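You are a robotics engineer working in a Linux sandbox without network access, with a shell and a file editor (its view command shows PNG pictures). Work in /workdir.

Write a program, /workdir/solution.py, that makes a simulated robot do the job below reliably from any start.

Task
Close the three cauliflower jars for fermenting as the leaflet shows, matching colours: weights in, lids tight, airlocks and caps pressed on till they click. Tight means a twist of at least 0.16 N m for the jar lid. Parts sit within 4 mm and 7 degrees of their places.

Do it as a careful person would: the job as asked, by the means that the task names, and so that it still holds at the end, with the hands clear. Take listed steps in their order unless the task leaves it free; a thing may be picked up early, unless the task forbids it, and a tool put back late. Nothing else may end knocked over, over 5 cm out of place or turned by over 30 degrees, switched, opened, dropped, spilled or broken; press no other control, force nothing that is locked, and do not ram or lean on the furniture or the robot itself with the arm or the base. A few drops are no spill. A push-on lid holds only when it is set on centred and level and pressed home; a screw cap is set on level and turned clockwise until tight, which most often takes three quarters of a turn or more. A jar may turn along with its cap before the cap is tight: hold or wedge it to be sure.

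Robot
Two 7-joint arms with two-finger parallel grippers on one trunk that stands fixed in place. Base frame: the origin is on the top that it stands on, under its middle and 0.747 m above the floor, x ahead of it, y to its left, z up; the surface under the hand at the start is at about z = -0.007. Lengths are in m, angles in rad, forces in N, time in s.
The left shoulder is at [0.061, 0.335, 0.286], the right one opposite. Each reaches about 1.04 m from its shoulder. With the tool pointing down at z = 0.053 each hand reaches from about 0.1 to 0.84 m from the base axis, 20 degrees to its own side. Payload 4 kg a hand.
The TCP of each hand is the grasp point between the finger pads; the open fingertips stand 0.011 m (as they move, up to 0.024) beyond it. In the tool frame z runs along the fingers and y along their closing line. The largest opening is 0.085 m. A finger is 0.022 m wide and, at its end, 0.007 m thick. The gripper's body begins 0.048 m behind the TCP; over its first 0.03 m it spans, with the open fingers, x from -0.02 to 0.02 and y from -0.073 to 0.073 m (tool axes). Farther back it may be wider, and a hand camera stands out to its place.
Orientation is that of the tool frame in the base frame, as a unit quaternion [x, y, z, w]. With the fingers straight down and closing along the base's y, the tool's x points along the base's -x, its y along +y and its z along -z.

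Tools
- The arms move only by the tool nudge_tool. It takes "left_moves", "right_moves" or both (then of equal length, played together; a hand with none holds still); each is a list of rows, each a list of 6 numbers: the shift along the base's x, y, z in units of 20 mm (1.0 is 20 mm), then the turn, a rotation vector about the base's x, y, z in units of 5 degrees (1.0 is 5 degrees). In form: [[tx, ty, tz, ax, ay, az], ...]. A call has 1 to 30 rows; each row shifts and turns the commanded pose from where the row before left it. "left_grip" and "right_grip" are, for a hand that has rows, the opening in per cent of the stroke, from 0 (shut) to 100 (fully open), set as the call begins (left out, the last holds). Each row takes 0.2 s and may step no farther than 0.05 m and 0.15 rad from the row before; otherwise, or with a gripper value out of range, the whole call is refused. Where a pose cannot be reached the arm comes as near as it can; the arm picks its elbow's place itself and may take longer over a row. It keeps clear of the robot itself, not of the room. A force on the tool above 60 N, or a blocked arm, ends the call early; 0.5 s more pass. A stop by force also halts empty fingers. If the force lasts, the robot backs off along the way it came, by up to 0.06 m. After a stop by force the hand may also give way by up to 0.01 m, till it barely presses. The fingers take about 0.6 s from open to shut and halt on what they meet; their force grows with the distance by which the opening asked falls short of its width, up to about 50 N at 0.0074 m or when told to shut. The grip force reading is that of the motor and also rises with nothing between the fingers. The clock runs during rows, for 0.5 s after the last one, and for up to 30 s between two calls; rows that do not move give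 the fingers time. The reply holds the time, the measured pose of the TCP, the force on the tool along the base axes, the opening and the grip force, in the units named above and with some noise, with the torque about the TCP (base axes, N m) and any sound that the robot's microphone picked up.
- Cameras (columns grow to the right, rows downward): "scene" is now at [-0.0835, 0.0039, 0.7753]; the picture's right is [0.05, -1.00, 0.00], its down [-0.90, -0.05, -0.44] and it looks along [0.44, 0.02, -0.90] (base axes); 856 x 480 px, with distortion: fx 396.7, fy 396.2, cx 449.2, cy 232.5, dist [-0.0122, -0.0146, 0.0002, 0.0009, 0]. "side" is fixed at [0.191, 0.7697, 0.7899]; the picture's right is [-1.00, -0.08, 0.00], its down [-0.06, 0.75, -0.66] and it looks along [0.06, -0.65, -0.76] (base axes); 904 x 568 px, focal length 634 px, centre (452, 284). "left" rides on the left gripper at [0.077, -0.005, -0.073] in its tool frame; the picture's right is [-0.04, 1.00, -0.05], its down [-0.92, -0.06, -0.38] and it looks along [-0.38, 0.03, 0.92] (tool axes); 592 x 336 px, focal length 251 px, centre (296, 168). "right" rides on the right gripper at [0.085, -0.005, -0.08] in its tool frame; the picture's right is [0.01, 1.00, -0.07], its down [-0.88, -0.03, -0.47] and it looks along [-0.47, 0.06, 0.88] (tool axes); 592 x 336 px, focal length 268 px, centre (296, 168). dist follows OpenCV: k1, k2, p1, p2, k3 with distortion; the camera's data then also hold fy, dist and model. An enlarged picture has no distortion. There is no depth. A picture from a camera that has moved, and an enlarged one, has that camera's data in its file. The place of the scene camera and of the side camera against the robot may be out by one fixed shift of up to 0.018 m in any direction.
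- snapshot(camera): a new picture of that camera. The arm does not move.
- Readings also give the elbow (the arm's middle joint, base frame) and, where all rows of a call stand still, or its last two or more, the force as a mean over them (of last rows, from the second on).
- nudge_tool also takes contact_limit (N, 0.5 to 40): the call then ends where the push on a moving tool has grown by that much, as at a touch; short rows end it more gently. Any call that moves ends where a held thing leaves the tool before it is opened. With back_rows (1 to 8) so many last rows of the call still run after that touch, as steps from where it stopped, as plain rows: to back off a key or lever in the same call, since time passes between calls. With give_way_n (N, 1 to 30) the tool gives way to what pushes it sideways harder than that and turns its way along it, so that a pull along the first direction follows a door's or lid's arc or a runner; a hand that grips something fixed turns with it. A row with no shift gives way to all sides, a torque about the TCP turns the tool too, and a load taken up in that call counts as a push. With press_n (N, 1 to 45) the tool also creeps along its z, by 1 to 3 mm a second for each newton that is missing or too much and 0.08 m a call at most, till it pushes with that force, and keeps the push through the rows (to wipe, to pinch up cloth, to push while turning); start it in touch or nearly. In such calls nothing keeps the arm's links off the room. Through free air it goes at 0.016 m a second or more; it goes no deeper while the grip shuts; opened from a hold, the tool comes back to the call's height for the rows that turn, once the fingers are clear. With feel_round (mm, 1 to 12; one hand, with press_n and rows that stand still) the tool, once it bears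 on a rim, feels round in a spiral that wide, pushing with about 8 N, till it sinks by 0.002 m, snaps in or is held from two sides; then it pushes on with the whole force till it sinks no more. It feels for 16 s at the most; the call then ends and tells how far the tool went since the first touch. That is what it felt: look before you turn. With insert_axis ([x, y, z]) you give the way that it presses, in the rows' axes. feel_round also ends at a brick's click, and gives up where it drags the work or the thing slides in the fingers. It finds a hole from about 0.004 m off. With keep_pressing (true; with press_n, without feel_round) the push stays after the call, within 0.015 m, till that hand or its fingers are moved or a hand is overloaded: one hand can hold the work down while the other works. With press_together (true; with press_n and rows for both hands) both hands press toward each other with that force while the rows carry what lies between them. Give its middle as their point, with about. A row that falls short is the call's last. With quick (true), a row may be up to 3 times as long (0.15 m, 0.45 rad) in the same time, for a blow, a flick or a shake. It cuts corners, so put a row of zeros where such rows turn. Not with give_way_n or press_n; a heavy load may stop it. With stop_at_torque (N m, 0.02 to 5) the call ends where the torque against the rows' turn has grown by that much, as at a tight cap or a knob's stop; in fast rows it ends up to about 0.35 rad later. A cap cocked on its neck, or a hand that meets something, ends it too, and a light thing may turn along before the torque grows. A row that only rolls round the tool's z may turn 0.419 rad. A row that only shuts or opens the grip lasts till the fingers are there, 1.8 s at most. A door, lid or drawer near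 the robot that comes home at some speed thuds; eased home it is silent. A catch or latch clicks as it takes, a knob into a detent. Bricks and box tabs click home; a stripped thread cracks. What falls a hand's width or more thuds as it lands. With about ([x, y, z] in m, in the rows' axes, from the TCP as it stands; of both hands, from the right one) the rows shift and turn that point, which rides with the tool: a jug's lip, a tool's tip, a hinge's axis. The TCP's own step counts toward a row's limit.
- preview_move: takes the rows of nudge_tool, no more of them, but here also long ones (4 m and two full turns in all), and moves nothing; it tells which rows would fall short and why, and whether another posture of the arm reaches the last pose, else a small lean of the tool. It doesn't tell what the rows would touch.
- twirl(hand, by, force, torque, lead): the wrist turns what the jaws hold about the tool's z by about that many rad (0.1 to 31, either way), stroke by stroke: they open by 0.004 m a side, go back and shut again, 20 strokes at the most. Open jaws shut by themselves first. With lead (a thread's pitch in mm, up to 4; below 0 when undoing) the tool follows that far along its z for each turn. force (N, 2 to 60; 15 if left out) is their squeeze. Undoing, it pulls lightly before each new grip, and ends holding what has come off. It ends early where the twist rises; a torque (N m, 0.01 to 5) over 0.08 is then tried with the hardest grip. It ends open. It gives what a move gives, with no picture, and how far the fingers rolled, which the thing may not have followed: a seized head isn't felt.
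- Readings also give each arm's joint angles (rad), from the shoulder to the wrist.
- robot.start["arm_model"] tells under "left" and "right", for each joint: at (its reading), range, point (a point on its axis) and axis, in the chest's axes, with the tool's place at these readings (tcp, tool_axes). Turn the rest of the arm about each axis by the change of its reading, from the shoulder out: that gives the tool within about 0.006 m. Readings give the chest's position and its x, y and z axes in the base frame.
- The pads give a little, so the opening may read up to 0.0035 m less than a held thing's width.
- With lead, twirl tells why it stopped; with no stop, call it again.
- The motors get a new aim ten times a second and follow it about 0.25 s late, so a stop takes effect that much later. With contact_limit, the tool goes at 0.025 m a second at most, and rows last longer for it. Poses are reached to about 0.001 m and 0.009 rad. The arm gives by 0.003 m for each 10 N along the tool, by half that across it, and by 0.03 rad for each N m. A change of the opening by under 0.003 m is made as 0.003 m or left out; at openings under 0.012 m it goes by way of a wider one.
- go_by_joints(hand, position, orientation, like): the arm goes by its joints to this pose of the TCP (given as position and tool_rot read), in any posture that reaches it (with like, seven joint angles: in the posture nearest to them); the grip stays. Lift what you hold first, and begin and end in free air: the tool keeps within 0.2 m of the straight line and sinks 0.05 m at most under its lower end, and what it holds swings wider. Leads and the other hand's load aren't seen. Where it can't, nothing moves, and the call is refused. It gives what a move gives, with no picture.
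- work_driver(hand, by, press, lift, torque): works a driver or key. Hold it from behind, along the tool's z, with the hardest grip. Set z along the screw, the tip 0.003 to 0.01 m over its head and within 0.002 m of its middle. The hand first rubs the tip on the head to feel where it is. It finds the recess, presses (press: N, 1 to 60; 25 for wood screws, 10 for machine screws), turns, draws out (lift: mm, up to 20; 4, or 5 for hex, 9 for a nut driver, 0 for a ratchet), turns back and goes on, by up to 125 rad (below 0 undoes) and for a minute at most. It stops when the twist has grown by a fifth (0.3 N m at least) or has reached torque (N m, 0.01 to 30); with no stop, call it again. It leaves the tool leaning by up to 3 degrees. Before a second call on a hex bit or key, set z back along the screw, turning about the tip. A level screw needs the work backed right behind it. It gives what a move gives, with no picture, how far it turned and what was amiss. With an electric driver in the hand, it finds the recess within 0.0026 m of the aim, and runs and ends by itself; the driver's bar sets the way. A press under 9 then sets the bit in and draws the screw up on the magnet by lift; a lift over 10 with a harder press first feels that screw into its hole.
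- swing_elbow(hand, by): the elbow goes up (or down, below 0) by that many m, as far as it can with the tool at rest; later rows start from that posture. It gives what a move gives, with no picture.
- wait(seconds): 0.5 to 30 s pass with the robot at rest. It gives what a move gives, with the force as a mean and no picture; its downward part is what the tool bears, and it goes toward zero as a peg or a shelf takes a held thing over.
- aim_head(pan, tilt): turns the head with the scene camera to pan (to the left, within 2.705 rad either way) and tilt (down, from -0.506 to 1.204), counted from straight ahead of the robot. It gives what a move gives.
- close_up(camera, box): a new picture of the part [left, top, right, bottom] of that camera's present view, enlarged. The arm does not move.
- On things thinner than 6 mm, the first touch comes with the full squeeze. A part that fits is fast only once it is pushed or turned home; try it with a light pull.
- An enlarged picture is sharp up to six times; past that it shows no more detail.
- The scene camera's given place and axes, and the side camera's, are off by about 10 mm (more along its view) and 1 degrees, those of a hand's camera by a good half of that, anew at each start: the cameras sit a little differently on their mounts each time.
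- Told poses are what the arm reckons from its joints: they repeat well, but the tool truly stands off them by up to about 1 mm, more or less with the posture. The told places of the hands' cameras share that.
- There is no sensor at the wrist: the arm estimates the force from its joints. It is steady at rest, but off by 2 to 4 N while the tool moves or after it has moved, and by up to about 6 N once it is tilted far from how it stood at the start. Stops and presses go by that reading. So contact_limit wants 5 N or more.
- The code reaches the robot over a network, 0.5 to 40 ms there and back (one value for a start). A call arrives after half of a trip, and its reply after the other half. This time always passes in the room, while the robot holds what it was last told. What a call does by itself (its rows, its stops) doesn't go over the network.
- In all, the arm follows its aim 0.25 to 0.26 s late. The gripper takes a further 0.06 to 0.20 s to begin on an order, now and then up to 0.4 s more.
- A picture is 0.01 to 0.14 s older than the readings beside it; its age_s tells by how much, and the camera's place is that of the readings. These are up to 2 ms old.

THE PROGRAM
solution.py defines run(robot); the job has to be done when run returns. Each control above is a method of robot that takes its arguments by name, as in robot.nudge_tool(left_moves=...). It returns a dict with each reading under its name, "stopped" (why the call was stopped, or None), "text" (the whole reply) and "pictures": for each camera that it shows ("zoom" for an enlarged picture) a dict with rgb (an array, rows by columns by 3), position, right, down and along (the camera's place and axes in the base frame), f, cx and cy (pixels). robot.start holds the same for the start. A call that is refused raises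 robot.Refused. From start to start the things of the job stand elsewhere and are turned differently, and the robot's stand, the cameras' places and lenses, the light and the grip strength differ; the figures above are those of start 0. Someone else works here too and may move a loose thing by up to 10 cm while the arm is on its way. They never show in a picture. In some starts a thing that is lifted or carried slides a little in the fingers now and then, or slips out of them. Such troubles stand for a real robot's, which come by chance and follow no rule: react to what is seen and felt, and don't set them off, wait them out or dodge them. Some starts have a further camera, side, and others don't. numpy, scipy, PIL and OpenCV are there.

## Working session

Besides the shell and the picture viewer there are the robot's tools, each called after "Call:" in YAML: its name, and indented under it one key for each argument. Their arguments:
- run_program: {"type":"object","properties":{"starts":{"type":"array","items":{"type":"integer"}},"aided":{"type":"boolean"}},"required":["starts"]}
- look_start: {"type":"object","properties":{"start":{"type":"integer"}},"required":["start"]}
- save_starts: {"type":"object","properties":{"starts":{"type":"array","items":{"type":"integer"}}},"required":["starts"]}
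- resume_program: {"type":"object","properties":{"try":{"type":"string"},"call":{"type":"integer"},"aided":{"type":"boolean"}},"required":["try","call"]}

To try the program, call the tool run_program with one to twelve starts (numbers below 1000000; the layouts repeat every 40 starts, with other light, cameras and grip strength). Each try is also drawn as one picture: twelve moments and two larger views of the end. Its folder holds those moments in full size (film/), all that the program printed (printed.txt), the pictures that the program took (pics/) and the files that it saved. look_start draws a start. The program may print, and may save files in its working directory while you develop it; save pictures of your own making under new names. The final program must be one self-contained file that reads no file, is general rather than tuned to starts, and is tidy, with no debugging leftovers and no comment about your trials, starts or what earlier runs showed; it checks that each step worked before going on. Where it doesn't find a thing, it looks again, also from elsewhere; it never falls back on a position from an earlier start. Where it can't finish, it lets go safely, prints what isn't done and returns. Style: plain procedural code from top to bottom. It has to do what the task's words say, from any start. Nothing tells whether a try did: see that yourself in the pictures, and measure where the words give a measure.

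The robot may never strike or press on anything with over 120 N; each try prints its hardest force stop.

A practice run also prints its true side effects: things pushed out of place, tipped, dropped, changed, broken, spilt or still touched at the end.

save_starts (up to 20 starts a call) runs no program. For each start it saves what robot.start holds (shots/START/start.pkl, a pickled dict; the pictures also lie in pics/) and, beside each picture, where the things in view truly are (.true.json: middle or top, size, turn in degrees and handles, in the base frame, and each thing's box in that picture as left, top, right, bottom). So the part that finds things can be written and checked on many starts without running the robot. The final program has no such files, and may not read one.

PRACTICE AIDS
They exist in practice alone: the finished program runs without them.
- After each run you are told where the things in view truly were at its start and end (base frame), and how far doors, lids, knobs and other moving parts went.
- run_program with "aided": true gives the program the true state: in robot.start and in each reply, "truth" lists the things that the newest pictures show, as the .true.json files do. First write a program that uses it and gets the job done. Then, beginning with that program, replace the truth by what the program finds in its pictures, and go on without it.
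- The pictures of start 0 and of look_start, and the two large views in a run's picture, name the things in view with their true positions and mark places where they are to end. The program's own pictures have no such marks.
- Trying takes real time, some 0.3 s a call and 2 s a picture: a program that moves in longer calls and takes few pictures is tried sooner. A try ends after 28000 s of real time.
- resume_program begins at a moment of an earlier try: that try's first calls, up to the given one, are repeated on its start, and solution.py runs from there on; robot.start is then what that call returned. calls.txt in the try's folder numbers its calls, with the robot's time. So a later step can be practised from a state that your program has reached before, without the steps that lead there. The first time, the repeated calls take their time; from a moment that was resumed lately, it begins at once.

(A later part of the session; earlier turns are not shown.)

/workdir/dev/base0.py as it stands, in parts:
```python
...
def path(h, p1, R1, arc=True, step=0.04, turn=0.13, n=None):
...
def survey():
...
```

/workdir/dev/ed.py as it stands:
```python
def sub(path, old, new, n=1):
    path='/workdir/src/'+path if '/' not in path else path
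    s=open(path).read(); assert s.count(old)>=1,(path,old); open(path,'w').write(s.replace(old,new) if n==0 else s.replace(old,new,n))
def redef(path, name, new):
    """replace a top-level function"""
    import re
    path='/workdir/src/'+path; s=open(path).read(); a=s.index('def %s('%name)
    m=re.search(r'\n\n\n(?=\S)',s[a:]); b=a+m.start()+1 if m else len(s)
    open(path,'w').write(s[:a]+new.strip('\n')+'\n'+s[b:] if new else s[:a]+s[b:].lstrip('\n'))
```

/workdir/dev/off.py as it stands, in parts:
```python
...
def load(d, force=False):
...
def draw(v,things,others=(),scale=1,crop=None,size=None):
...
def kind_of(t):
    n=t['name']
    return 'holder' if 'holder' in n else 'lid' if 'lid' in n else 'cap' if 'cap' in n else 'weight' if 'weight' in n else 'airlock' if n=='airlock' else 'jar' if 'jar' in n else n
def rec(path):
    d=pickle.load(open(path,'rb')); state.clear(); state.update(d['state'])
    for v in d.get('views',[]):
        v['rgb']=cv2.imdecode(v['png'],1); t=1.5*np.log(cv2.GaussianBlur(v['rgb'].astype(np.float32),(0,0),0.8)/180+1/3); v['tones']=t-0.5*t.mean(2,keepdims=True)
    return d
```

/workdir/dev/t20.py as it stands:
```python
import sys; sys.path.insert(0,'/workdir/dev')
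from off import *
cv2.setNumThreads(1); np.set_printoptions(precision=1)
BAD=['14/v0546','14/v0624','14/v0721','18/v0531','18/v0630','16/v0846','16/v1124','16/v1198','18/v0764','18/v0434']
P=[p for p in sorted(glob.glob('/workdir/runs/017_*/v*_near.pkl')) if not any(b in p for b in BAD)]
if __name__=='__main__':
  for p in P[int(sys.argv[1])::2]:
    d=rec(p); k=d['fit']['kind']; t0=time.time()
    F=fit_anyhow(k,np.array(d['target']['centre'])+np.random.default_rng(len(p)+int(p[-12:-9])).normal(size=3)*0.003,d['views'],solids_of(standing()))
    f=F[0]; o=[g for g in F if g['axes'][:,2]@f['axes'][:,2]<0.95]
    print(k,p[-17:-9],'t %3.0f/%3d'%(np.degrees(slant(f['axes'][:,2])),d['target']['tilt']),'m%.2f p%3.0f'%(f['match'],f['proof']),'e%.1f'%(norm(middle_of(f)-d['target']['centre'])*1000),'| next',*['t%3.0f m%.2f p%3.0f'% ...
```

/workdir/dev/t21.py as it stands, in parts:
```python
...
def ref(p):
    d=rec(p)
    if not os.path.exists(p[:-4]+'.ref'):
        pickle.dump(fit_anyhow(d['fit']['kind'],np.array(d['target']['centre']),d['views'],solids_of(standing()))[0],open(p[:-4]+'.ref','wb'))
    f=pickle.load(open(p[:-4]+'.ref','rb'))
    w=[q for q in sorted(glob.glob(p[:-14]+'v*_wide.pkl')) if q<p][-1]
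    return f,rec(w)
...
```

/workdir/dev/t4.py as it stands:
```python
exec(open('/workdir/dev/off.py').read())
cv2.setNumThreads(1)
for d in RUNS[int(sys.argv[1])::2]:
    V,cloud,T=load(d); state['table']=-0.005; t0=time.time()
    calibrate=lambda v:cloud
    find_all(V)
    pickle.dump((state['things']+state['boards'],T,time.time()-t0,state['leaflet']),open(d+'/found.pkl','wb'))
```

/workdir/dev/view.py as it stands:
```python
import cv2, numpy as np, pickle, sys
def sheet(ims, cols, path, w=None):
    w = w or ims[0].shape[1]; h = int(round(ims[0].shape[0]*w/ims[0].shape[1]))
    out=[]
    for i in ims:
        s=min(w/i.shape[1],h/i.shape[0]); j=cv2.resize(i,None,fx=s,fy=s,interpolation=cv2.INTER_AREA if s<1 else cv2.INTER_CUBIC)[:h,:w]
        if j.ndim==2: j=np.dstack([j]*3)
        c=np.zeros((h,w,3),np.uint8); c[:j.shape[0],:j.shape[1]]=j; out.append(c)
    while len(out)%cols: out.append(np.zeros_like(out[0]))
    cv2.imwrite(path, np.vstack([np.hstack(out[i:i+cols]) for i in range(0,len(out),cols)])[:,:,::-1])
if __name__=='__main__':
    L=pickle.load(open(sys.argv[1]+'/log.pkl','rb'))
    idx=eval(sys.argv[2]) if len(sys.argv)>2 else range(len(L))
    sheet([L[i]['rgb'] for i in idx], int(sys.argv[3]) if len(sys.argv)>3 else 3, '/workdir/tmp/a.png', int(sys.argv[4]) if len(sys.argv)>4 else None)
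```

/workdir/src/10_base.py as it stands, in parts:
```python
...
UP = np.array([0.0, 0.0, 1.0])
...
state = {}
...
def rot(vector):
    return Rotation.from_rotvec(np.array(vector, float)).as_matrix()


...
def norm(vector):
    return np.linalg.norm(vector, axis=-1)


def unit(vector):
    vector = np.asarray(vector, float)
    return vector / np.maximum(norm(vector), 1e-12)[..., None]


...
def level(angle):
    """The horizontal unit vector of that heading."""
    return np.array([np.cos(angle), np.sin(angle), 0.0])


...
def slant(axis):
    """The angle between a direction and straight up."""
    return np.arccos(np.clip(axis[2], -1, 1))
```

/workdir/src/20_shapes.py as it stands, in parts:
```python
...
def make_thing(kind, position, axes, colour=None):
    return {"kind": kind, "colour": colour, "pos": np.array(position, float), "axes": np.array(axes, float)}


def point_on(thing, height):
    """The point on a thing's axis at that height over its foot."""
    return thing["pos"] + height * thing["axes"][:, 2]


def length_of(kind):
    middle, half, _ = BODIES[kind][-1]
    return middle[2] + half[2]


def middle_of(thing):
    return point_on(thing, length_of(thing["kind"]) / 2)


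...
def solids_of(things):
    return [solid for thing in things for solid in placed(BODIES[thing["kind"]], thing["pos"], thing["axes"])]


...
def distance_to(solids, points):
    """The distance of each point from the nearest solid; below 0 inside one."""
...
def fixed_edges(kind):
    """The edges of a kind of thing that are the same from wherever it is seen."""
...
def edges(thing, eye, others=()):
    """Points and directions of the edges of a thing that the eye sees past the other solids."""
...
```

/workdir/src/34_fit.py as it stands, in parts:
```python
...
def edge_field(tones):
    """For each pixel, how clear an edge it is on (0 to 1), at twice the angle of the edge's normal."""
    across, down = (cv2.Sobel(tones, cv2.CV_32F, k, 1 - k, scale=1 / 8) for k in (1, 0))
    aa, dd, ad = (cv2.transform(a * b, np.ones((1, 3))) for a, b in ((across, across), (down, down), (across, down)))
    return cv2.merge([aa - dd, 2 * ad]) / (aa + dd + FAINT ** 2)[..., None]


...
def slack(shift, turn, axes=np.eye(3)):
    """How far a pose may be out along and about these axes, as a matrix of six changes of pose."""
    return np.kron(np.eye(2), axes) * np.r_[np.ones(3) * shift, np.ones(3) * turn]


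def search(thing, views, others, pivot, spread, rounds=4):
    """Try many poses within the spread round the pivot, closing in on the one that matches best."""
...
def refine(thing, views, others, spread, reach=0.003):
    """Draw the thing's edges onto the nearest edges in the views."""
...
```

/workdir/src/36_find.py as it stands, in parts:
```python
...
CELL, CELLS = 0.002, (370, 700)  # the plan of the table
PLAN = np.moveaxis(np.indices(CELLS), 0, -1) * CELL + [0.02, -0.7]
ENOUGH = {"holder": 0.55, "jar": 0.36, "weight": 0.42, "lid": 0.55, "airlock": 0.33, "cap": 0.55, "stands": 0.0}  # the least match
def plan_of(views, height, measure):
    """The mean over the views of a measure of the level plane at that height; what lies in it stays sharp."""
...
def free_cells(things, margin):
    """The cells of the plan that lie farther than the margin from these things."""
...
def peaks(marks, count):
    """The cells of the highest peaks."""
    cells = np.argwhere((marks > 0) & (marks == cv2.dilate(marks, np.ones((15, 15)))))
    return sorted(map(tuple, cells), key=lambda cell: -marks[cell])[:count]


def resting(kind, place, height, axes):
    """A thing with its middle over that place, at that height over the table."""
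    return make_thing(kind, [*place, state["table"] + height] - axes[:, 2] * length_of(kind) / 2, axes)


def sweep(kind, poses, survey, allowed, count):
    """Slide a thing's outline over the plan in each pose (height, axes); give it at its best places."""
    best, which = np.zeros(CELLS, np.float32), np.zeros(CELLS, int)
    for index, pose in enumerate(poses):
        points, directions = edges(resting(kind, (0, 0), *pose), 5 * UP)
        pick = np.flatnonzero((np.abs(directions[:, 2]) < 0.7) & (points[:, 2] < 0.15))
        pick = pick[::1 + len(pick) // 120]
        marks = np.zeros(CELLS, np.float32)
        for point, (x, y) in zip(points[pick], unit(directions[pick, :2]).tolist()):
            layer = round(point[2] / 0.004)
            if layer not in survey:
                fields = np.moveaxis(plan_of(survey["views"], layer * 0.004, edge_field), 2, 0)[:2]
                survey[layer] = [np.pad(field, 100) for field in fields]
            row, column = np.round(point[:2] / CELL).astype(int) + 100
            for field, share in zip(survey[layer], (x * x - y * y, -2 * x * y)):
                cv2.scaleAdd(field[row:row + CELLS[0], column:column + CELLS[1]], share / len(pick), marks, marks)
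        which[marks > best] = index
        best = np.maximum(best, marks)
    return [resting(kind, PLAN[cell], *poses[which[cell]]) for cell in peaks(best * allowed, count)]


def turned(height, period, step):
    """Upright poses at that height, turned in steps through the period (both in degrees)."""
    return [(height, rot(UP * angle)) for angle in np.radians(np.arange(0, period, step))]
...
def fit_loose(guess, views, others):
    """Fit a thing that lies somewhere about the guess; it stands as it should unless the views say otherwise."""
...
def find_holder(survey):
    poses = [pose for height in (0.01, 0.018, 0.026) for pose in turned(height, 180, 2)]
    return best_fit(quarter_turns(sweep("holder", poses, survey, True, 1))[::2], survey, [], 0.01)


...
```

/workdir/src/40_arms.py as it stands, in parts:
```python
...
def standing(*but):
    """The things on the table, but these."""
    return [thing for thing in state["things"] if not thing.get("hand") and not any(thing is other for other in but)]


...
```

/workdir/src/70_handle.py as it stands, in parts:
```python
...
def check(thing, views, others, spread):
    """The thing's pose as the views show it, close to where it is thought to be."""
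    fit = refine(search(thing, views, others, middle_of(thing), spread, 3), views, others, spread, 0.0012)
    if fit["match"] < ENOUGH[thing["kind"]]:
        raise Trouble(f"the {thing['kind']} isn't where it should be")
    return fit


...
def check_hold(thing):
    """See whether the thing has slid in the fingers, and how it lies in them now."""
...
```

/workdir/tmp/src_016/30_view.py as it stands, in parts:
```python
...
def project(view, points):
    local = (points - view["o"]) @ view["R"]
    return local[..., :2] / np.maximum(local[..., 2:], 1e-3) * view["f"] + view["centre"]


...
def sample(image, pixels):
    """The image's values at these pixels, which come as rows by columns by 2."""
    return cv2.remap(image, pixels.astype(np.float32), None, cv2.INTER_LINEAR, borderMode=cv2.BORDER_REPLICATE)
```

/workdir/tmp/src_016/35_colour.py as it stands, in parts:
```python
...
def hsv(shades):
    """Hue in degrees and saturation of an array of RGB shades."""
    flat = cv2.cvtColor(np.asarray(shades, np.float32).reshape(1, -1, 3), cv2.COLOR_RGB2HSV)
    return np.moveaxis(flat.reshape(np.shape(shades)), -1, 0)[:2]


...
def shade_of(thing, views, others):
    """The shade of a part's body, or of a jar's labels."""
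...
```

```bash
cd /workdir && python3 - <<'E'
exec(open('dev/ed.py').read())
f='36_find.py'
redef(f,'sweep','''
def sweep(kind, poses, survey, allowed, count):
    """Slide a thing's outline over the allowed cells in each pose (height, axes); give it at its best places."""
    best, which = np.zeros(CELLS, np.float32), np.zeros(CELLS, int)
    left, top, columns, rows = cv2.boundingRect(allowed.astype(np.uint8))
    window = np.s_[top:top + rows, left:left + columns]
    for index, pose in enumerate(poses * (rows > 0)):
        points, directions = edges(resting(kind, (0, 0), *pose), 5 * UP)
        pick = np.flatnonzero((np.abs(directions[:, 2]) < 0.7) & (points[:, 2] < 0.22))
        pick = pick[::1 + len(pick) // 120]
        marks = np.zeros((rows, columns), np.float32)
        for point, (x, y) in zip(points[pick].tolist(), unit(directions[pick, :2]).tolist()):
            layer = round(point[2] / 0.004)
            if layer not in survey:
                fields = np.moveaxis(plan_of(survey["views"], layer * 0.004, edge_field), 2, 0)[:2]
                survey[layer] = [np.pad(field, 100) for field in fields]
            row, column = round(point[0] / CELL) + 100 + top, round(point[1] / CELL) + 100 + left
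            for field, share in zip(survey[layer], (x * x - y * y, -2 * x * y)):
                cv2.scaleAdd(field[row:row + rows, column:column + columns], share / len(pick), marks, marks)
        which[window][marks > best[window]] = index
        best[window] = np.maximum(best[window], marks)
    return [{**resting(kind, PLAN[cell], *poses[which[cell]]), "match": best[cell]} for cell in peaks(best * allowed, count)]
''')
sub(f,'sweep("holder", poses, survey, True, 1)','sweep("holder", poses, survey, np.ones(CELLS), 1)')
open('src/'+f,'a').write('''

def all_ways(step):
    """Axes for a thing that may point anywhere, about that angle apart."""
    return [rot(turn * UP) @ rot([0, tilt, 0]) for tilt in np.linspace(0, np.pi, 1 + round(np.pi / step))
            for turn in np.linspace(0, 2 * np.pi, 1 + round(2 * np.pi * np.sin(tilt) / step), endpoint=False)]


def apart(things, gap):
    """The things that are not within the gap of one that matches better, the best first."""
    kept = []
    for thing in sorted(things, key=lambda thing: -thing["match"]):
        if all(norm(middle_of(thing) - middle_of(other)) > gap for other in kept):
            kept.append(thing)
    return kept


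def guess_fallen(kind, survey, known):
    """The likeliest places of a part that may lie in any pose on the table, the holder or the jars."""
    ways = all_ways(np.pi / (16 if length_of(kind) > 0.05 else 8))
    outline = fixed_edges(kind)[:, :3] - length_of(kind) / 2 * UP
    by_holder = ~free_cells([thing for thing in known if thing["kind"] == "holder"], 0.03)
    guesses = []
    for height in np.arange(0.029, 0.1, 0.008) if kind == "jar" else np.arange(0.007, 0.17, 0.008):
        poses = [(height, axes) for axes in ways if height + (outline @ axes[2]).min() > -0.004]
        gaps = distance_to(solids_of(known) + state["leaflet"], np.dstack([PLAN, np.full(CELLS, state["table"] + height)]))
        guesses += sweep(kind, poses, survey, (gaps > 0.004) & (by_holder | (height < 0.035 + length_of(kind) / 4)), 4)
    return apart(guesses, 0.012)[:12]
''')
E
cat > dev/t22.py <<'E'
import sys; sys.path.insert(0,'/workdir/dev')
exec(open('/workdir/dev/t21.py').read())
for p in P[int(sys.argv[1])::2]:
    f,d=ref(p); k=f['kind']; t0=time.time()
    if slant(f['axes'][:,2])<0.1 and k!='lid' and '0345' not in p: continue
    G=guess_fallen(k,{'views':d['views']},standing()); t1=time.time()
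    F=[fit_loose(g,d['views'],solids_of(standing())) for g in G]
    ok=[norm(middle_of(g)-middle_of(f))<0.016 for g in F]
    o=sorted(range(len(F)),key=lambda i:-F[i]['match'])
    print(k,p[-17:-9],'t%3.0f'%np.degrees(slant(f['axes'][:,2])),*['%s%d %.2f>%.2f t%.0f e%.0f|'%('*' if ok[i] else '',i,G[i]['match'],F[i]['match'],np.degrees(slant(F[i]['axes'][:,2])),1000*norm(middle_of(F[i])-middle_of(f))) for i in o[:3]],'%.0f+%.0fs'%(t1-t0,time.time()-t1),flush=True)
E
export OMP_NUM_THREADS=1; (timeout 560 python3 dev/t22.py 0 > tmp/o0 & timeout 560 python3 dev/t22.py 1 > tmp/o1; wait); sort tmp/o0 tmp/o1
```

```text
airlock 13/v0485 t 88 7 0.47>0.85 t42 e309| 2 0.53>0.67 t30 e138| 3 0.50>0.62 t32 e121| 25+1s
airlock 13/v0554 t179 0 0.57>0.68 t35 e274| 2 0.56>0.67 t36 e333| 3 0.51>0.60 t33 e299| 25+1s
airlock 14/v0460 t 91 0 0.46>0.73 t46 e299| 6 0.34>0.55 t43 e277| 5 0.35>0.39 t80 e66| 27+1s
airlock 16/v0567 t 90 1 0.47>0.74 t40 e237| 6 0.38>0.63 t31 e177| 9 0.37>0.53 t36 e221| 28+1s
airlock 16/v0672 t 91 *9 0.32>0.63 t91 e2| 1 0.46>0.54 t40 e356| 0 0.46>0.49 t1 e164| 27+1s
airlock 19/v0735 t 91 0 0.53>0.74 t36 e162| 1 0.44>0.62 t49 e244| 8 0.39>0.48 t31 e145| 29+1s
cap 13/v0649 t179 2 0.70>0.93 t11 e104| *0 0.78>0.92 t0 e2| *1 0.71>0.92 t0 e2| 11+1s
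cap 14/v0810 t166 0 0.76>0.92 t3 e185| 11 0.53>0.88 t119 e411| *1 0.68>0.82 t160 e5| 12+1s
cap 16/v0743 t177 *1 0.62>0.90 t20 e10| *0 0.71>0.89 t0 e2| 9 0.47>0.71 t88 e215| 11+1s
jar 13/v0149 t 89 *0 0.49>0.57 t90 e1| 1 0.42>0.44 t89 e24| 4 0.36>0.39 t82 e26| 17+2s
jar 16/v0100 t 59 *0 0.37>0.60 t59 e1| 4 0.32>0.28 t80 e111| 7 0.31>0.24 t97 e91| 18+2s
jar 16/v0192 t 90 *1 0.38>0.59 t89 e1| *0 0.50>0.59 t90 e1| 6 0.33>0.44 t133 e289| 19+2s
jar 17/v0099 t 70 *0 0.55>0.60 t70 e1| *1 0.39>0.58 t68 e1| 3 0.38>0.41 t10 e137| 19+2s
jar 17/v0267 t 40 *0 0.44>0.63 t40 e2| *2 0.40>0.59 t38 e7| 1 0.41>0.50 t142 e22| 17+2s
jar 18/v0099 t 90 *0 0.46>0.53 t90 e1| 1 0.39>0.44 t136 e272| 2 0.38>0.44 t138 e279| 18+2s
jar 18/v0164 t 90 *0 0.51>0.63 t90 e0| 2 0.37>0.35 t89 e165| 1 0.39>0.32 t99 e113| 17+2s
jar 18/v0244 t 90 9 0.31>0.31 t47 e306| 2 0.34>0.30 t133 e175| 3 0.33>0.30 t51 e248| 19+2s
jar 19/v0099 t 73 *0 0.46>0.50 t73 e0| *2 0.38>0.49 t72 e1| 9 0.30>0.30 t77 e90| 20+2s
jar 19/v0166 t 57 *0 0.49>0.55 t57 e1| 1 0.44>0.37 t99 e23| 3 0.34>0.29 t40 e93| 18+2s
jar 19/v0248 t 90 7 0.32>0.41 t37 e222| 8 0.32>0.38 t134 e324| 3 0.35>0.36 t81 e227| 18+2s
lid 13/v0425 t  0 *1 0.76>0.94 t0 e1| *0 0.82>0.94 t0 e1| 11 0.43>0.66 t0 e82| 13+2s
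lid 14/v0375 t  1 *0 0.73>0.90 t0 e2| *1 0.69>0.90 t0 e2| 2 0.58>0.85 t0 e98| 14+2s
lid 16/v0480 t  0 *0 0.73>0.90 t0 e1| *1 0.69>0.90 t0 e1| 9 0.41>0.63 t169 e248| 13+2s
lid 19/v0555 t  0 *1 0.79>0.94 t0 e0| *0 0.81>0.94 t0 e0| 5 0.50>0.86 t144 e103| 14+2s
lid 19/v0637 t  0 *1 0.81>0.96 t0 e0| *0 0.84>0.96 t0 e0| 10 0.44>0.49 t108 e203| 13+2s
weight 13/v0345 t  1 *0 0.64>0.88 t168 e10| *5 0.50>0.84 t168 e6| 1 0.55>0.61 t0 e264| 12+1s
weight 14/v0221 t134 2 0.57>0.88 t157 e146| *0 0.75>0.83 t139 e1| 6 0.51>0.81 t170 e146| 13+2s
weight 14/v0288 t136 *0 0.84>0.94 t156 e2| *1 0.69>0.94 t157 e3| 2 0.59>0.94 t145 e175| 13+1s
weight 16/v0385 t177 *0 0.72>0.93 t167 e1| 2 0.58>0.90 t0 e104| *9 0.48>0.87 t156 e9| 14+1s
weight 17/v0408 t135 3 0.56>0.90 t0 e131| 1 0.65>0.90 t153 e343| 2 0.64>0.89 t166 e164| 14+1s
weight 17/v0462 t179 *0 0.85>0.94 t180 e3| *1 0.65>0.94 t179 e4| 2 0.64>0.88 t165 e155| 13+2s
weight 18/v0344 t174 *0 0.81>0.92 t170 e1| *1 0.68>0.92 t169 e2| 7 0.52>0.45 t111 e181| 13+2s
```

```bash
cd /workdir && cat > dev/t23.py <<'E'
import sys; sys.path.insert(0,'/workdir/dev')
from off import *
R={'lid':[],'weight':[]}; ims=[]
for p in sorted(glob.glob('/workdir/runs/01[467]_*/v*_check.pkl')):
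    d=pickle.load(open(p,'rb'))
    if d['thing']['kind']!='jar' or not d['thing'].get('jar') or d['fit'] is None: continue
    d=rec(p); held=[t for t in state['things'] if t.get('hand')][0]['kind']; j=d['fit']
    w=make_thing('weight',point_on(j,0.089),j['axes']); o=[s for s in d['others'] if norm(s[0]-middle_of(w))>0.02]; sp=slack([.001,.001,.001],0.02)
    f=refine(search(w,d['views'],o,middle_of(w),sp,3),d['views'],o,sp,0.0012)
    R[held].append((round(f['match'],2),draw(d['views'][0],[f],o,crop=middle_of(w),size=0.07)))
for k in R: R[k].sort(key=lambda a:a[0]); print(k,[a for a,_ in R[k]])
sheet([a for _,a in R['lid'][:4]+R['weight'][-4:]],4,'/workdir/tmp/a.png',330)
E
python3 dev/t23.py
```

```text
Traceback (most recent call last):
  File "/workdir/dev/t23.py", line 7, in <module>
    d=rec(p); held=[t for t in state['things'] if t.get('hand')][0]['kind']; j=d['fit']
                   ~~~~~~~~~~~~~~~~~~~~~~~~~~~~~~~~~~~~~~~~~~~~~^^^
IndexError: list index out of range
```

View /workdir/tmp/a.png

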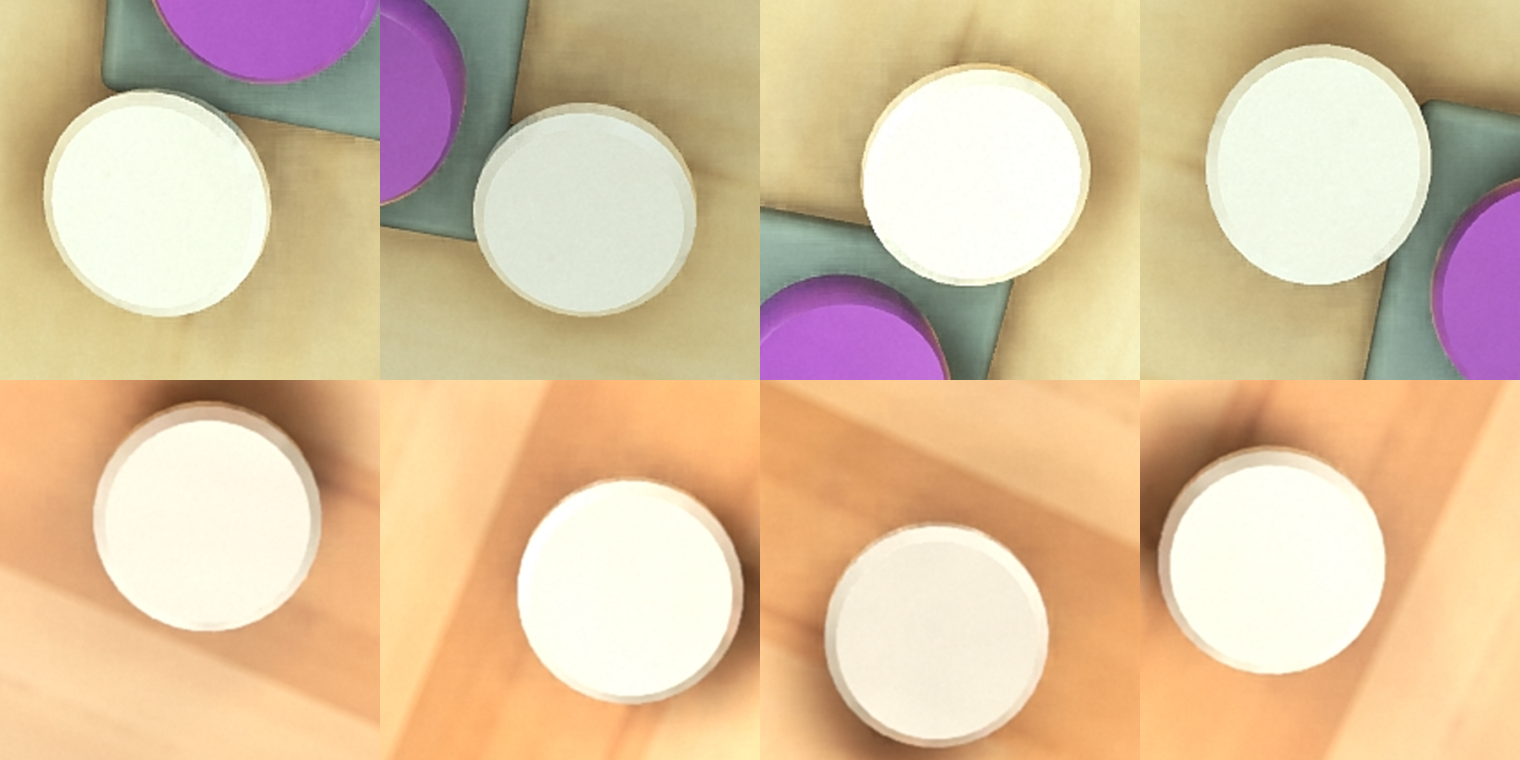

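```bash
cd /workdir && sed -i "s/or d\['fit'\] is None: continue/or d['fit'] is None or not any(t.get('hand') for t in d['state']['things']): continue/; s/01\[467\]/01[67]/" dev/t23.py && python3 dev/t23.py
```

```text
lid [0.4, 0.46, 0.49, 0.52, 0.52, 0.52, 0.53, 0.54, 0.57, 0.57, 0.58, 0.58, 0.59, 0.59, 0.59, 0.59, 0.61, 0.62, 0.62, 0.64, 0.65, 0.65, 0.67, 0.67, 0.67, 0.69, 0.69, 0.69, 0.7, 0.7, 0.71, 0.73, 0.75, 0.77]
weight [0.26, 0.27, 0.27, 0.29, 0.29, 0.3, 0.31, 0.32, 0.32, 0.32, 0.33, 0.34, 0.35, 0.35, 0.35, 0.38, 0.38, 0.38, 0.39, 0.39, 0.39, 0.39, 0.39, 0.4, 0.41, 0.41, 0.42, 0.42, 0.42, 0.43, 0.43, 0.45, 0.45, 0.46, 0.47, 0.49, 0.5]
```

View /workdir/tmp/a.png

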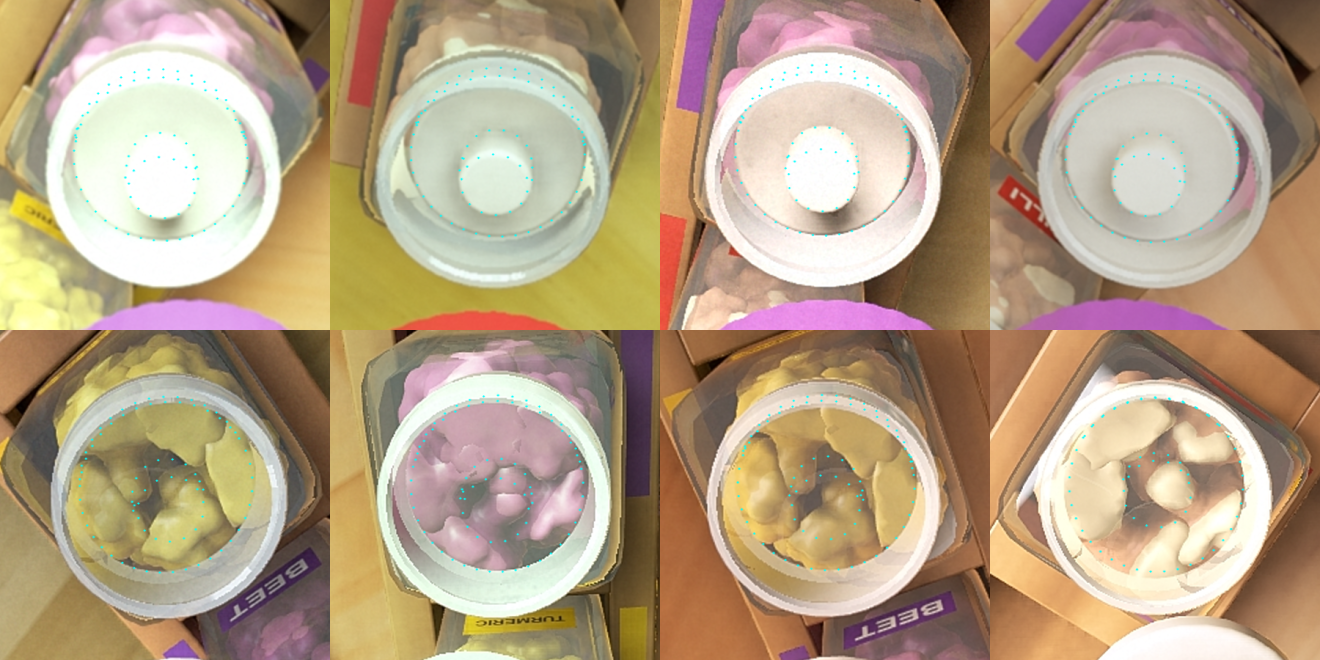

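```bash
cd /workdir && cat > dev/t23.py <<'E'
import sys; sys.path.insert(0,'/workdir/dev')
from off import *
R={'lid':[],'weight':[]}; W={True:[],False:[]}
def rough(w,views):
    pts=np.array([point_on(w,0.0075)+r*level(k*np.pi/12) for k in range(24) for r in (0.003,0.0105,0.013)])
    return round(float(np.median([norm(sample(edge_field(v['tones']),project(v,pts[None]))) for v in views])),3)
for p in sorted(glob.glob('/workdir/runs/01[467]_*/v*_check.pkl')):
    d=pickle.load(open(p,'rb'))
    if d['thing']['kind']!='jar' or not d['thing'].get('jar') or d['fit'] is None or not any(t.get('hand') for t in d['state']['things']): continue
    d=rec(p); held=[t for t in state['things'] if t.get('hand')][0]['kind']; j=d['fit']
    w=make_thing('weight',point_on(j,0.089),j['axes'])
    R[held].append((rough(w,d['views']),round(float(hsv(shade_of(w,d['views'],[]))[1]),2)))
for k in R: print(k,np.sort([a for a,_ in R[k]])[[0,1,2,3,-4,-3,-2,-1]],np.sort([a for _,a in R[k]])[[0,1,2,3,-4,-3,-2,-1]])
E
python3 dev/t23.py
```

```text
lid [0.007 0.011 0.012 0.012 0.09  0.09  0.092 0.096] [0.01 0.03 0.03 0.03 0.17 0.18 0.19 0.2 ]
weight [0.197 0.229 0.25  0.269 0.526 0.537 0.573 0.619] [0.02 0.12 0.13 0.14 0.46 0.47 0.48 0.48]
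```

```bash
cd /workdir && cat > dev/t24.py <<'E'
import sys; sys.path.insert(0,'/workdir/dev')
exec(open('/workdir/dev/off.py').read()); np.set_printoptions(precision=1); cv2.setNumThreads(1)
M={'hold':[],'check':[],'aim':[]}; ims=[]
for p in sorted(glob.glob('/workdir/runs/01[67]_*/v*_check.pkl')+glob.glob('/workdir/runs/01[67]_*/v*_hold.pkl')):
    d=pickle.load(open(p,'rb'))
    if d['thing']['kind']!='jar': continue
    d=rec(p); t=dict(d['thing']); ENOUGH['jar']=0
    if 'hold' in p[-10:]:
        pose=lambda h:d['pose']; opening=lambda h:0.058; view_of=lambda h,x:d['views'][0]; state['things']=[t]
        check_hold(t); k='hold'
    else: t=check(t,d['views'],d['others'],d['spread']); k='aim' if t.get('jar') else 'check'
    x=min([x for x in d['truth'] if kind_of(x)=='jar'],key=lambda x:norm(x['centre']-middle_of(t))); e=(middle_of(t)-x['centre'])*1000
    M[k].append((t['match'],norm(e[:2])))
    if (norm(e)>3 or t['match']<0.5) and not ('17_start18' in p and k=='aim'):
        print(p[14:],k,'m%.2f'%t['match'],e,'t%.0f/%d'%(np.degrees(slant(t['axes'][:,2])),x['tilt']))
        if p[-14:-9] in('v0256','v0142','v0313'): ims.append(draw(d['views'][0],[t]))
for k,v in M.items(): print(k,len(v),(100*np.sort(np.array(v)[:,0]))[[0,1,2,5,10,len(v)//2]],np.median(np.array(v)[:,1]))
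if ims: sheet(ims,3,'/workdir/tmp/a.png',500)
E
python3 dev/t24.py & OMP_NUM_THREADS=1 python3 dev/t4.py 0; wait; OMP_NUM_THREADS=1 python3 dev/t4.py 1; python3 dev/t5.py | head -32
```

```text
016_start4/v0073_hold.pkl hold m0.50 [ 0.4 -1.   0.3] t0/0
016_start4/v0090_hold.pkl hold m0.50 [ 0.4 -0.   0.6] t0/0
016_start5/v0104_check.pkl check m0.49 [ 0.  -0.2 -0.2] t0/0
016_start9/v0094_hold.pkl hold m0.48 [ 0.  -0.4 -0.3] t0/0
016_start9/v0110_hold.pkl hold m0.47 [ 1.3  0.8 -0.1] t0/0
017_start13/v0169_check.pkl check m0.64 [ 8.2 -3.7 -0. ] t85/90
017_start13/v0172_check.pkl check m0.65 [ 9.3 -1.8 -0. ] t85/90
017_start13/v0190_check.pkl check m0.36 [-3.6  0.4 -2.5] t79/90
017_start13/v0206_check.pkl check m0.37 [-0.8  0.9 -2.5] t84/90
017_start14/v0144_hold.pkl hold m0.50 [ 0.4 -0.3  0.1] t0/1
017_start16/v0127_hold.pkl hold m0.58 [ 0.5 -2.2 -3.1] t1/2
017_start17/v0102_check.pkl check m0.43 [2.  2.5 3. ] t72/70
017_start17/v0133_check.pkl check m0.39 [-0.5 -0.9  0.3] t11/17
017_start17/v0135_check.pkl check m0.44 [-0.4 -6.2  0.3] t11/17
017_start17/v0142_hold.pkl hold m0.38 [-0.5 -2.1  1.7] t0/4
017_start17/v0151_hold.pkl hold m0.47 [-0.7 -3.1 -6.5] t0/28
017_start17/v0157_hold.pkl hold m0.47 [-0.1 -2.1 -6.3] t0/29
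017_start17/v0166_hold.pkl hold m0.48 [-0.2 -3.  -5.3] t0/28
017_start17/v0175_hold.pkl hold m0.47 [-0.  -2.5 -6.1] t0/28
017_start17/v0184_hold.pkl hold m0.46 [ 0.2 -2.  -5.8] t0/28
017_start17/v0240_hold.pkl hold m0.46 [-0.6  0.1  0.5] t0/0
017_start18/v0247_check.pkl check m0.50 [ 0.8  0.3 -0.1] t90/90
017_start19/v0108_hold.pkl hold m0.48 [-0.1 -0.1  0.7] t48/48
017_start19/v0112_hold.pkl hold m0.49 [-0.4 -0.3  0.5] t48/48
017_start19/v0169_check.pkl check m0.50 [ 1.1 -0.3  1. ] t59/58
017_start19/v0260_hold.pkl hold m0.55 [ -0.2 -12.   -7.7] t70/51
017_start19/v0292_check.pkl check m0.39 [-1.1  9.   6.8] t92/90
017_start19/v0294_check.pkl check m0.39 [4.4 8.2 6.8] t92/90
017_start19/v0305_hold.pkl hold m0.59 [-0.  -4.2  1.5] t41/43
hold 66 [38.  45.6 45.9 47.1 49.5 56.4] 0.7025568098651451
check 70 [35.9 37.2 38.8 43.2 52.  61.4] 1.0017275680353381
aim 71 [51.8 57.6 58.  58.9 61.2 66.6] 0.7887428563937579
time 13.899840593338013
holder 20 match [0.82 0.83 0.83 0.83 0.86 0.89]
   err [ 0.25  0.14 -0.05] [0.53 0.6  0.5 ] [1.16 1.05 1.02] tilt err [0. 0. 0. 0.]
jar 60 match [0.42 0.43 0.47 0.49 0.61 0.73]
   err [-0.16  0.   -0.04] [0.7  0.84 0.5 ] [2.67 3.36 1.02] tilt err [0.   0.   0.27 0.84]
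  yaw [0.65 0.67 0.67 0.71 0.78 0.81 0.98 0.98 1.   2.26 2.8  3.96]
weight 60 match [0.43 0.63 0.67 0.68 0.78 0.86]
   err [ 0.24  0.12 -0.01] [0.75 0.8  0.58] [2.47 2.44 1.91] tilt err [0.   0.35 2.82 2.97]
lid 60 match [0.78 0.79 0.83 0.85 0.9  0.94]
   err [ 0.01 -0.02 -0.  ] [0.61 0.53 0.61] [1.49 1.19 1.22] tilt err [0.   0.   0.   0.12]
airlock 60 match [0.39 0.4  0.4  0.41 0.52 0.77]
   err [ 0.04  0.13 -0.35] [0.66 0.62 0.75] [1.47 1.6  2.2 ] tilt err [0.72 1.87 2.27 2.29]
cap 60 match [0.75 0.77 0.8  0.83 0.9  0.95]
   err [0.17 0.1  0.12] [0.62 0.75 0.49] [1.69 1.76 1.07] tilt err [0.   0.   1.42 2.03]
small board 20 match [0.44 0.51 0.59 0.62 0.67 0.8 ]
large board 20 match [0.64 0.71 0.71 0.71 0.76 0.85]
stands 20 match [0.28 0.37 0.4  0.46 0.62 0.72]
press 20 match [0.53 0.54 0.56 0.56 0.59 0.68]
stands [(-27, 1), (-28, -7), (-17, -8), (-29, -1), (-27, 2), (-27, -10), (-36, 5), (-22, -8), (-29, -2), (-35, -10), (-19, -3), (-29, 10), (-27, 6), (-23, 5), (-28, -1), (-29, -2), (-33, 11), (-24, 1), (-27, -1), (-33, 4)]
small board [(33, 96), (30, -95), (43, 97), (32, -99), (33, -98), (28, 92), (25, -95), (37, -97), (27, 112), (24, -104), (41, -104), (27, 94), (31, 104), (37, 90), (31, -92), (31, -95), (23, -95), (38, 91), (33, 97), (27, -93)]
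large board [(-27, 91), (-28, -97), (-17, -98), (-29, 89), (-27, 92), (-27, -100), (-36, 95), (-22, -98), (-29, -92), (-35, -100), (-19, -94), (-29, 100), (-27, 96), (-23, 95), (-28, -91), (-29, -92), (-33, 101), (-24, 91), (-27, 89), (-33, 94)]
_start0 [ 0.   0.6 -0.6] [ 0.   0.  -1.3] |_start1 [ 0.1  0.6 -0.8] [-0.1  0.2 -0.9] |_start2 [-1.3 -1.6  0.8] [ 0.3 -0.9 -0.1] |_start3 [ 0.8 -0.1  0.5] [ 0.5 -0.2 -0.1] |_start4 [-0.4  0.4  0.7] [-0.4  0.7  0.6] |_start5 [ 0.2 -0.2  0.3] [ 0.1 -0.4  0. ] |_start6 [ 0.  -0.4 -0.3] [-0.7 -0.7 -0.4] |_start7 [-0.2 -0.2  0.1] [-0.1  0.2  0.5] |_start8 [-1.2 -0.3 -0.1] [ 0.5  0.4 -0.6] |_start9 [ 0.9 -0.5 -0.2] [ 0.5 -0.4  0.2] |start10 [-0.6 -0.6  0.2] [-0.3  0.6  0.2] |start11 [ 0.1 -0.   1. ] [0.  0.9 0.3] |start12 [ 0.5 -0.  -0.3] [-0.   0.3 -0.1] |start13 [-0.4 -0.1  0.6] [-0.3  0.3  1. ] |start14 [ 0.1  0.4 -0.2] [ 0.5  0.4 -0.1] |start15 [ 0.5 -0.1 -0.2] [-0.7  0.3 -0.3] |start16 [ 0.4 -0.  -0.2] [ 1.  -0.5  0.2] |start17 [-0.3  0.9 -0.5] [ 1.1  0.5 -0.9] |start18 [ 0.8  1.  -0.3] [ 0.4  0.2 -0.7] |start19 [ 0.2  0.5 -0.1] [-0.5  0.1 -0. ] |
```

View /workdir/tmp/a.png

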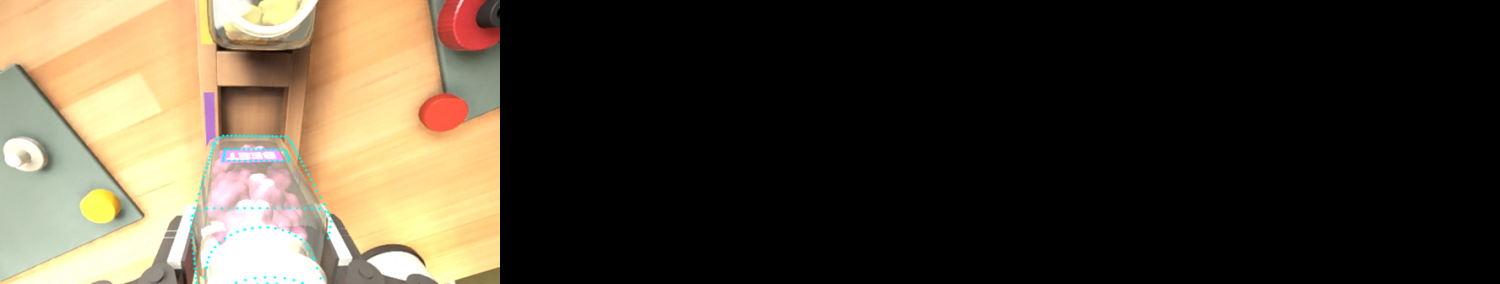

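```bash
cd /workdir && awk '$1>=468 && $1<=483' runs/017_start17/all.txt | sed -E 's/ +/ /g' | cut -c1-170; awk '$1>=408 && $1<=437' runs/017_start17/out.txt | sed -E 's/ +/ /g' | cut -c1-170;  grep -h REFUSED runs/01[467]*/out.txt | cut -c1-100; grep -E "^ *47[0-7]" runs/017_start17/calls.txt | cut -c1-420
```

```text
468 827.6 nudge left [0. 0. 0. 0. 0. 0.] {'left_grip': 0.0} -> [400.9 178.5 26.6] F [-2.9 0.1 3.2] w 0.038 j3 -0.005 
469 829.1 nudge left [ 0. 0. 154.4 0. 0. 0. ] {} -> [400.6 178.8 181.6] F [-0.6 -0.5 0.8] w 0.038 j3 -0.03 
470 837.3 go_by left [0. 0. 0. 0. 0. 0.] {} -> [360.1 55.4 350.6] F [-2.9 1.1 -2.6] w 0.038 j3 -0.03 
473 839.5 go_by right [0. 0. 0. 0. 0. 0.] {} -> [ 201.4 -226.7 261.1] F [-0.8 0.1 2.1] w 0.026 j3 -0.009 
475 841.6 go_by right [0. 0. 0. 0. 0. 0.] {} -> [ 300.3 -350.1 319.8] F [ 1.4 -0.5 2.2] w 0.026 j3 -0.014 
477 842.8 go_by left [0. 0. 0. 0. 0. 0.] {} -> [381.5 80.9 346.7] F [-4.1 0.7 -4.7] w 0.038 j3 -0.037 
478 844.0 go_by left [0. 0. 0. 0. 0. 0.] {} -> [404. 121.8 338. ] F [-5. 0.1 -2.7] w 0.038 j3 -0.038 
479 845.1 go_by left [0. 0. 0. 0. 0. 0.] {} -> [418.9 161.9 327.2] F [-3.5 0.9 -3.3] w 0.038 j3 -0.185 
480 846.8 nudge left [ -0.3 -0.1 -308.3 -0. 0.2 -0. ] {} -> [419. 161.1 160.1] F [-4.7 2.1 -2.5] w 0.038 j3 -0.293 stopped in row 6 (left hand): the arm was blocked (hand
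481 848.3 nudge left [ 0. 0. 166.3 0. 0. 0. ] {} -> [417.8 161.8 327. ] F [-3.8 1.8 -4.1] w 0.038 j3 -0.398 
482 849.6 go_by left [0. 0. 0. 0. 0. 0.] {} -> [418.4 161.3 328. ] F [-3.5 1.2 -5.1] w 0.038 j3 -0.187 
483 852.0 nudge left [ 0.3 0.5 -309.1 -0. 0. 0.1] {} -> [417.8 163.3 174.1] F [-3.2 0. -6.9] w 0.038 j3 -0.297 stopped in row 6 (left hand): the arm was blocked (hand on 
 408 726.4 FELL weight [412. 181. 4.] m0.91 t135/134 e[-0.3 0.8 1.1]
 408 726.4 PART weight purple cpu 47
 408 726.4 grasp left upright at [367.2 305.2 35.4] lean 0 open 0.031 cost 0.1 cpu 0.1
 411 737.4 check weight d [-0.4 -2.6 0. ] m0.78 t0/0 e[-0.1 -0.5 0.4]
 414 738.8 check weight d [ 0. -0. 0.] m0.80 t0/0 e[-0.1 -0.5 0.4]
 419 745.9 hold weight d [0.1 0.2 0. ] [0. 0. 0.] m0.56 t0/0 e[-1.3 0.2 -0.1] w 0.0148
 420 745.9 check jar d [ 2.4 -0.6 -0. ] m0.61 t0/0 e[-1. 0. 0.4]
 428 754.3 PART weight red cpu 47
 428 754.3 grasp left across at [416.7 182. 27. ] lean 0 open 0.054 cost 0.0 cpu 0.0
 431 757.4 check weight d [-0.1 -1.8 0. ] m0.95 t135/134 e[-0.3 -1. 1.1]
 435 763.5 DROP lift from [417.3 180.8 180.6]
 436 764.4 nudge_tool left [417. 180.7 179.6] F [-0.3 0.4 2.1] w 0.0585 heard: thud
 412  860.4 REFUSED go_by_joints it found no way there; nothing moved
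 249  549.6 REFUSED go_by_joints it found no way there; nothing moved
 657 1314.4 REFUSED go_by_joints it found no way there; nothing moved
 246  446.4 REFUSED go_by_joints it found no way there; nothing moved
 202  416.5 REFUSED go_by_joints it found no way there; nothing moved
 393  767.2 REFUSED go_by_joints it found no way there; nothing moved
 472  837.3 REFUSED go_by_joints it found no way there; nothing moved
 474  839.5 REFUSED go_by_joints it found no way there; nothing moved
 476  841.6 REFUSED go_by_joints it found no way there; nothing moved
 351  708.6 REFUSED go_by_joints it found no way there; nothing moved
 487 1038.2 REFUSED go_by_joints it found no way there; nothing moved
470 837.3 s go_by_joints
471 837.3 s close_up
472 839.5 s go_by_joints
473 841.6 s go_by_joints
474 842.8 s go_by_joints
475 844.0 s go_by_joints
476 845.1 s go_by_joints
477 846.8 s nudge_tool
```

```bash
cd /workdir && cp runs/017_start17/film/11_*.png tmp/a.png
```

```text
(no output)
```

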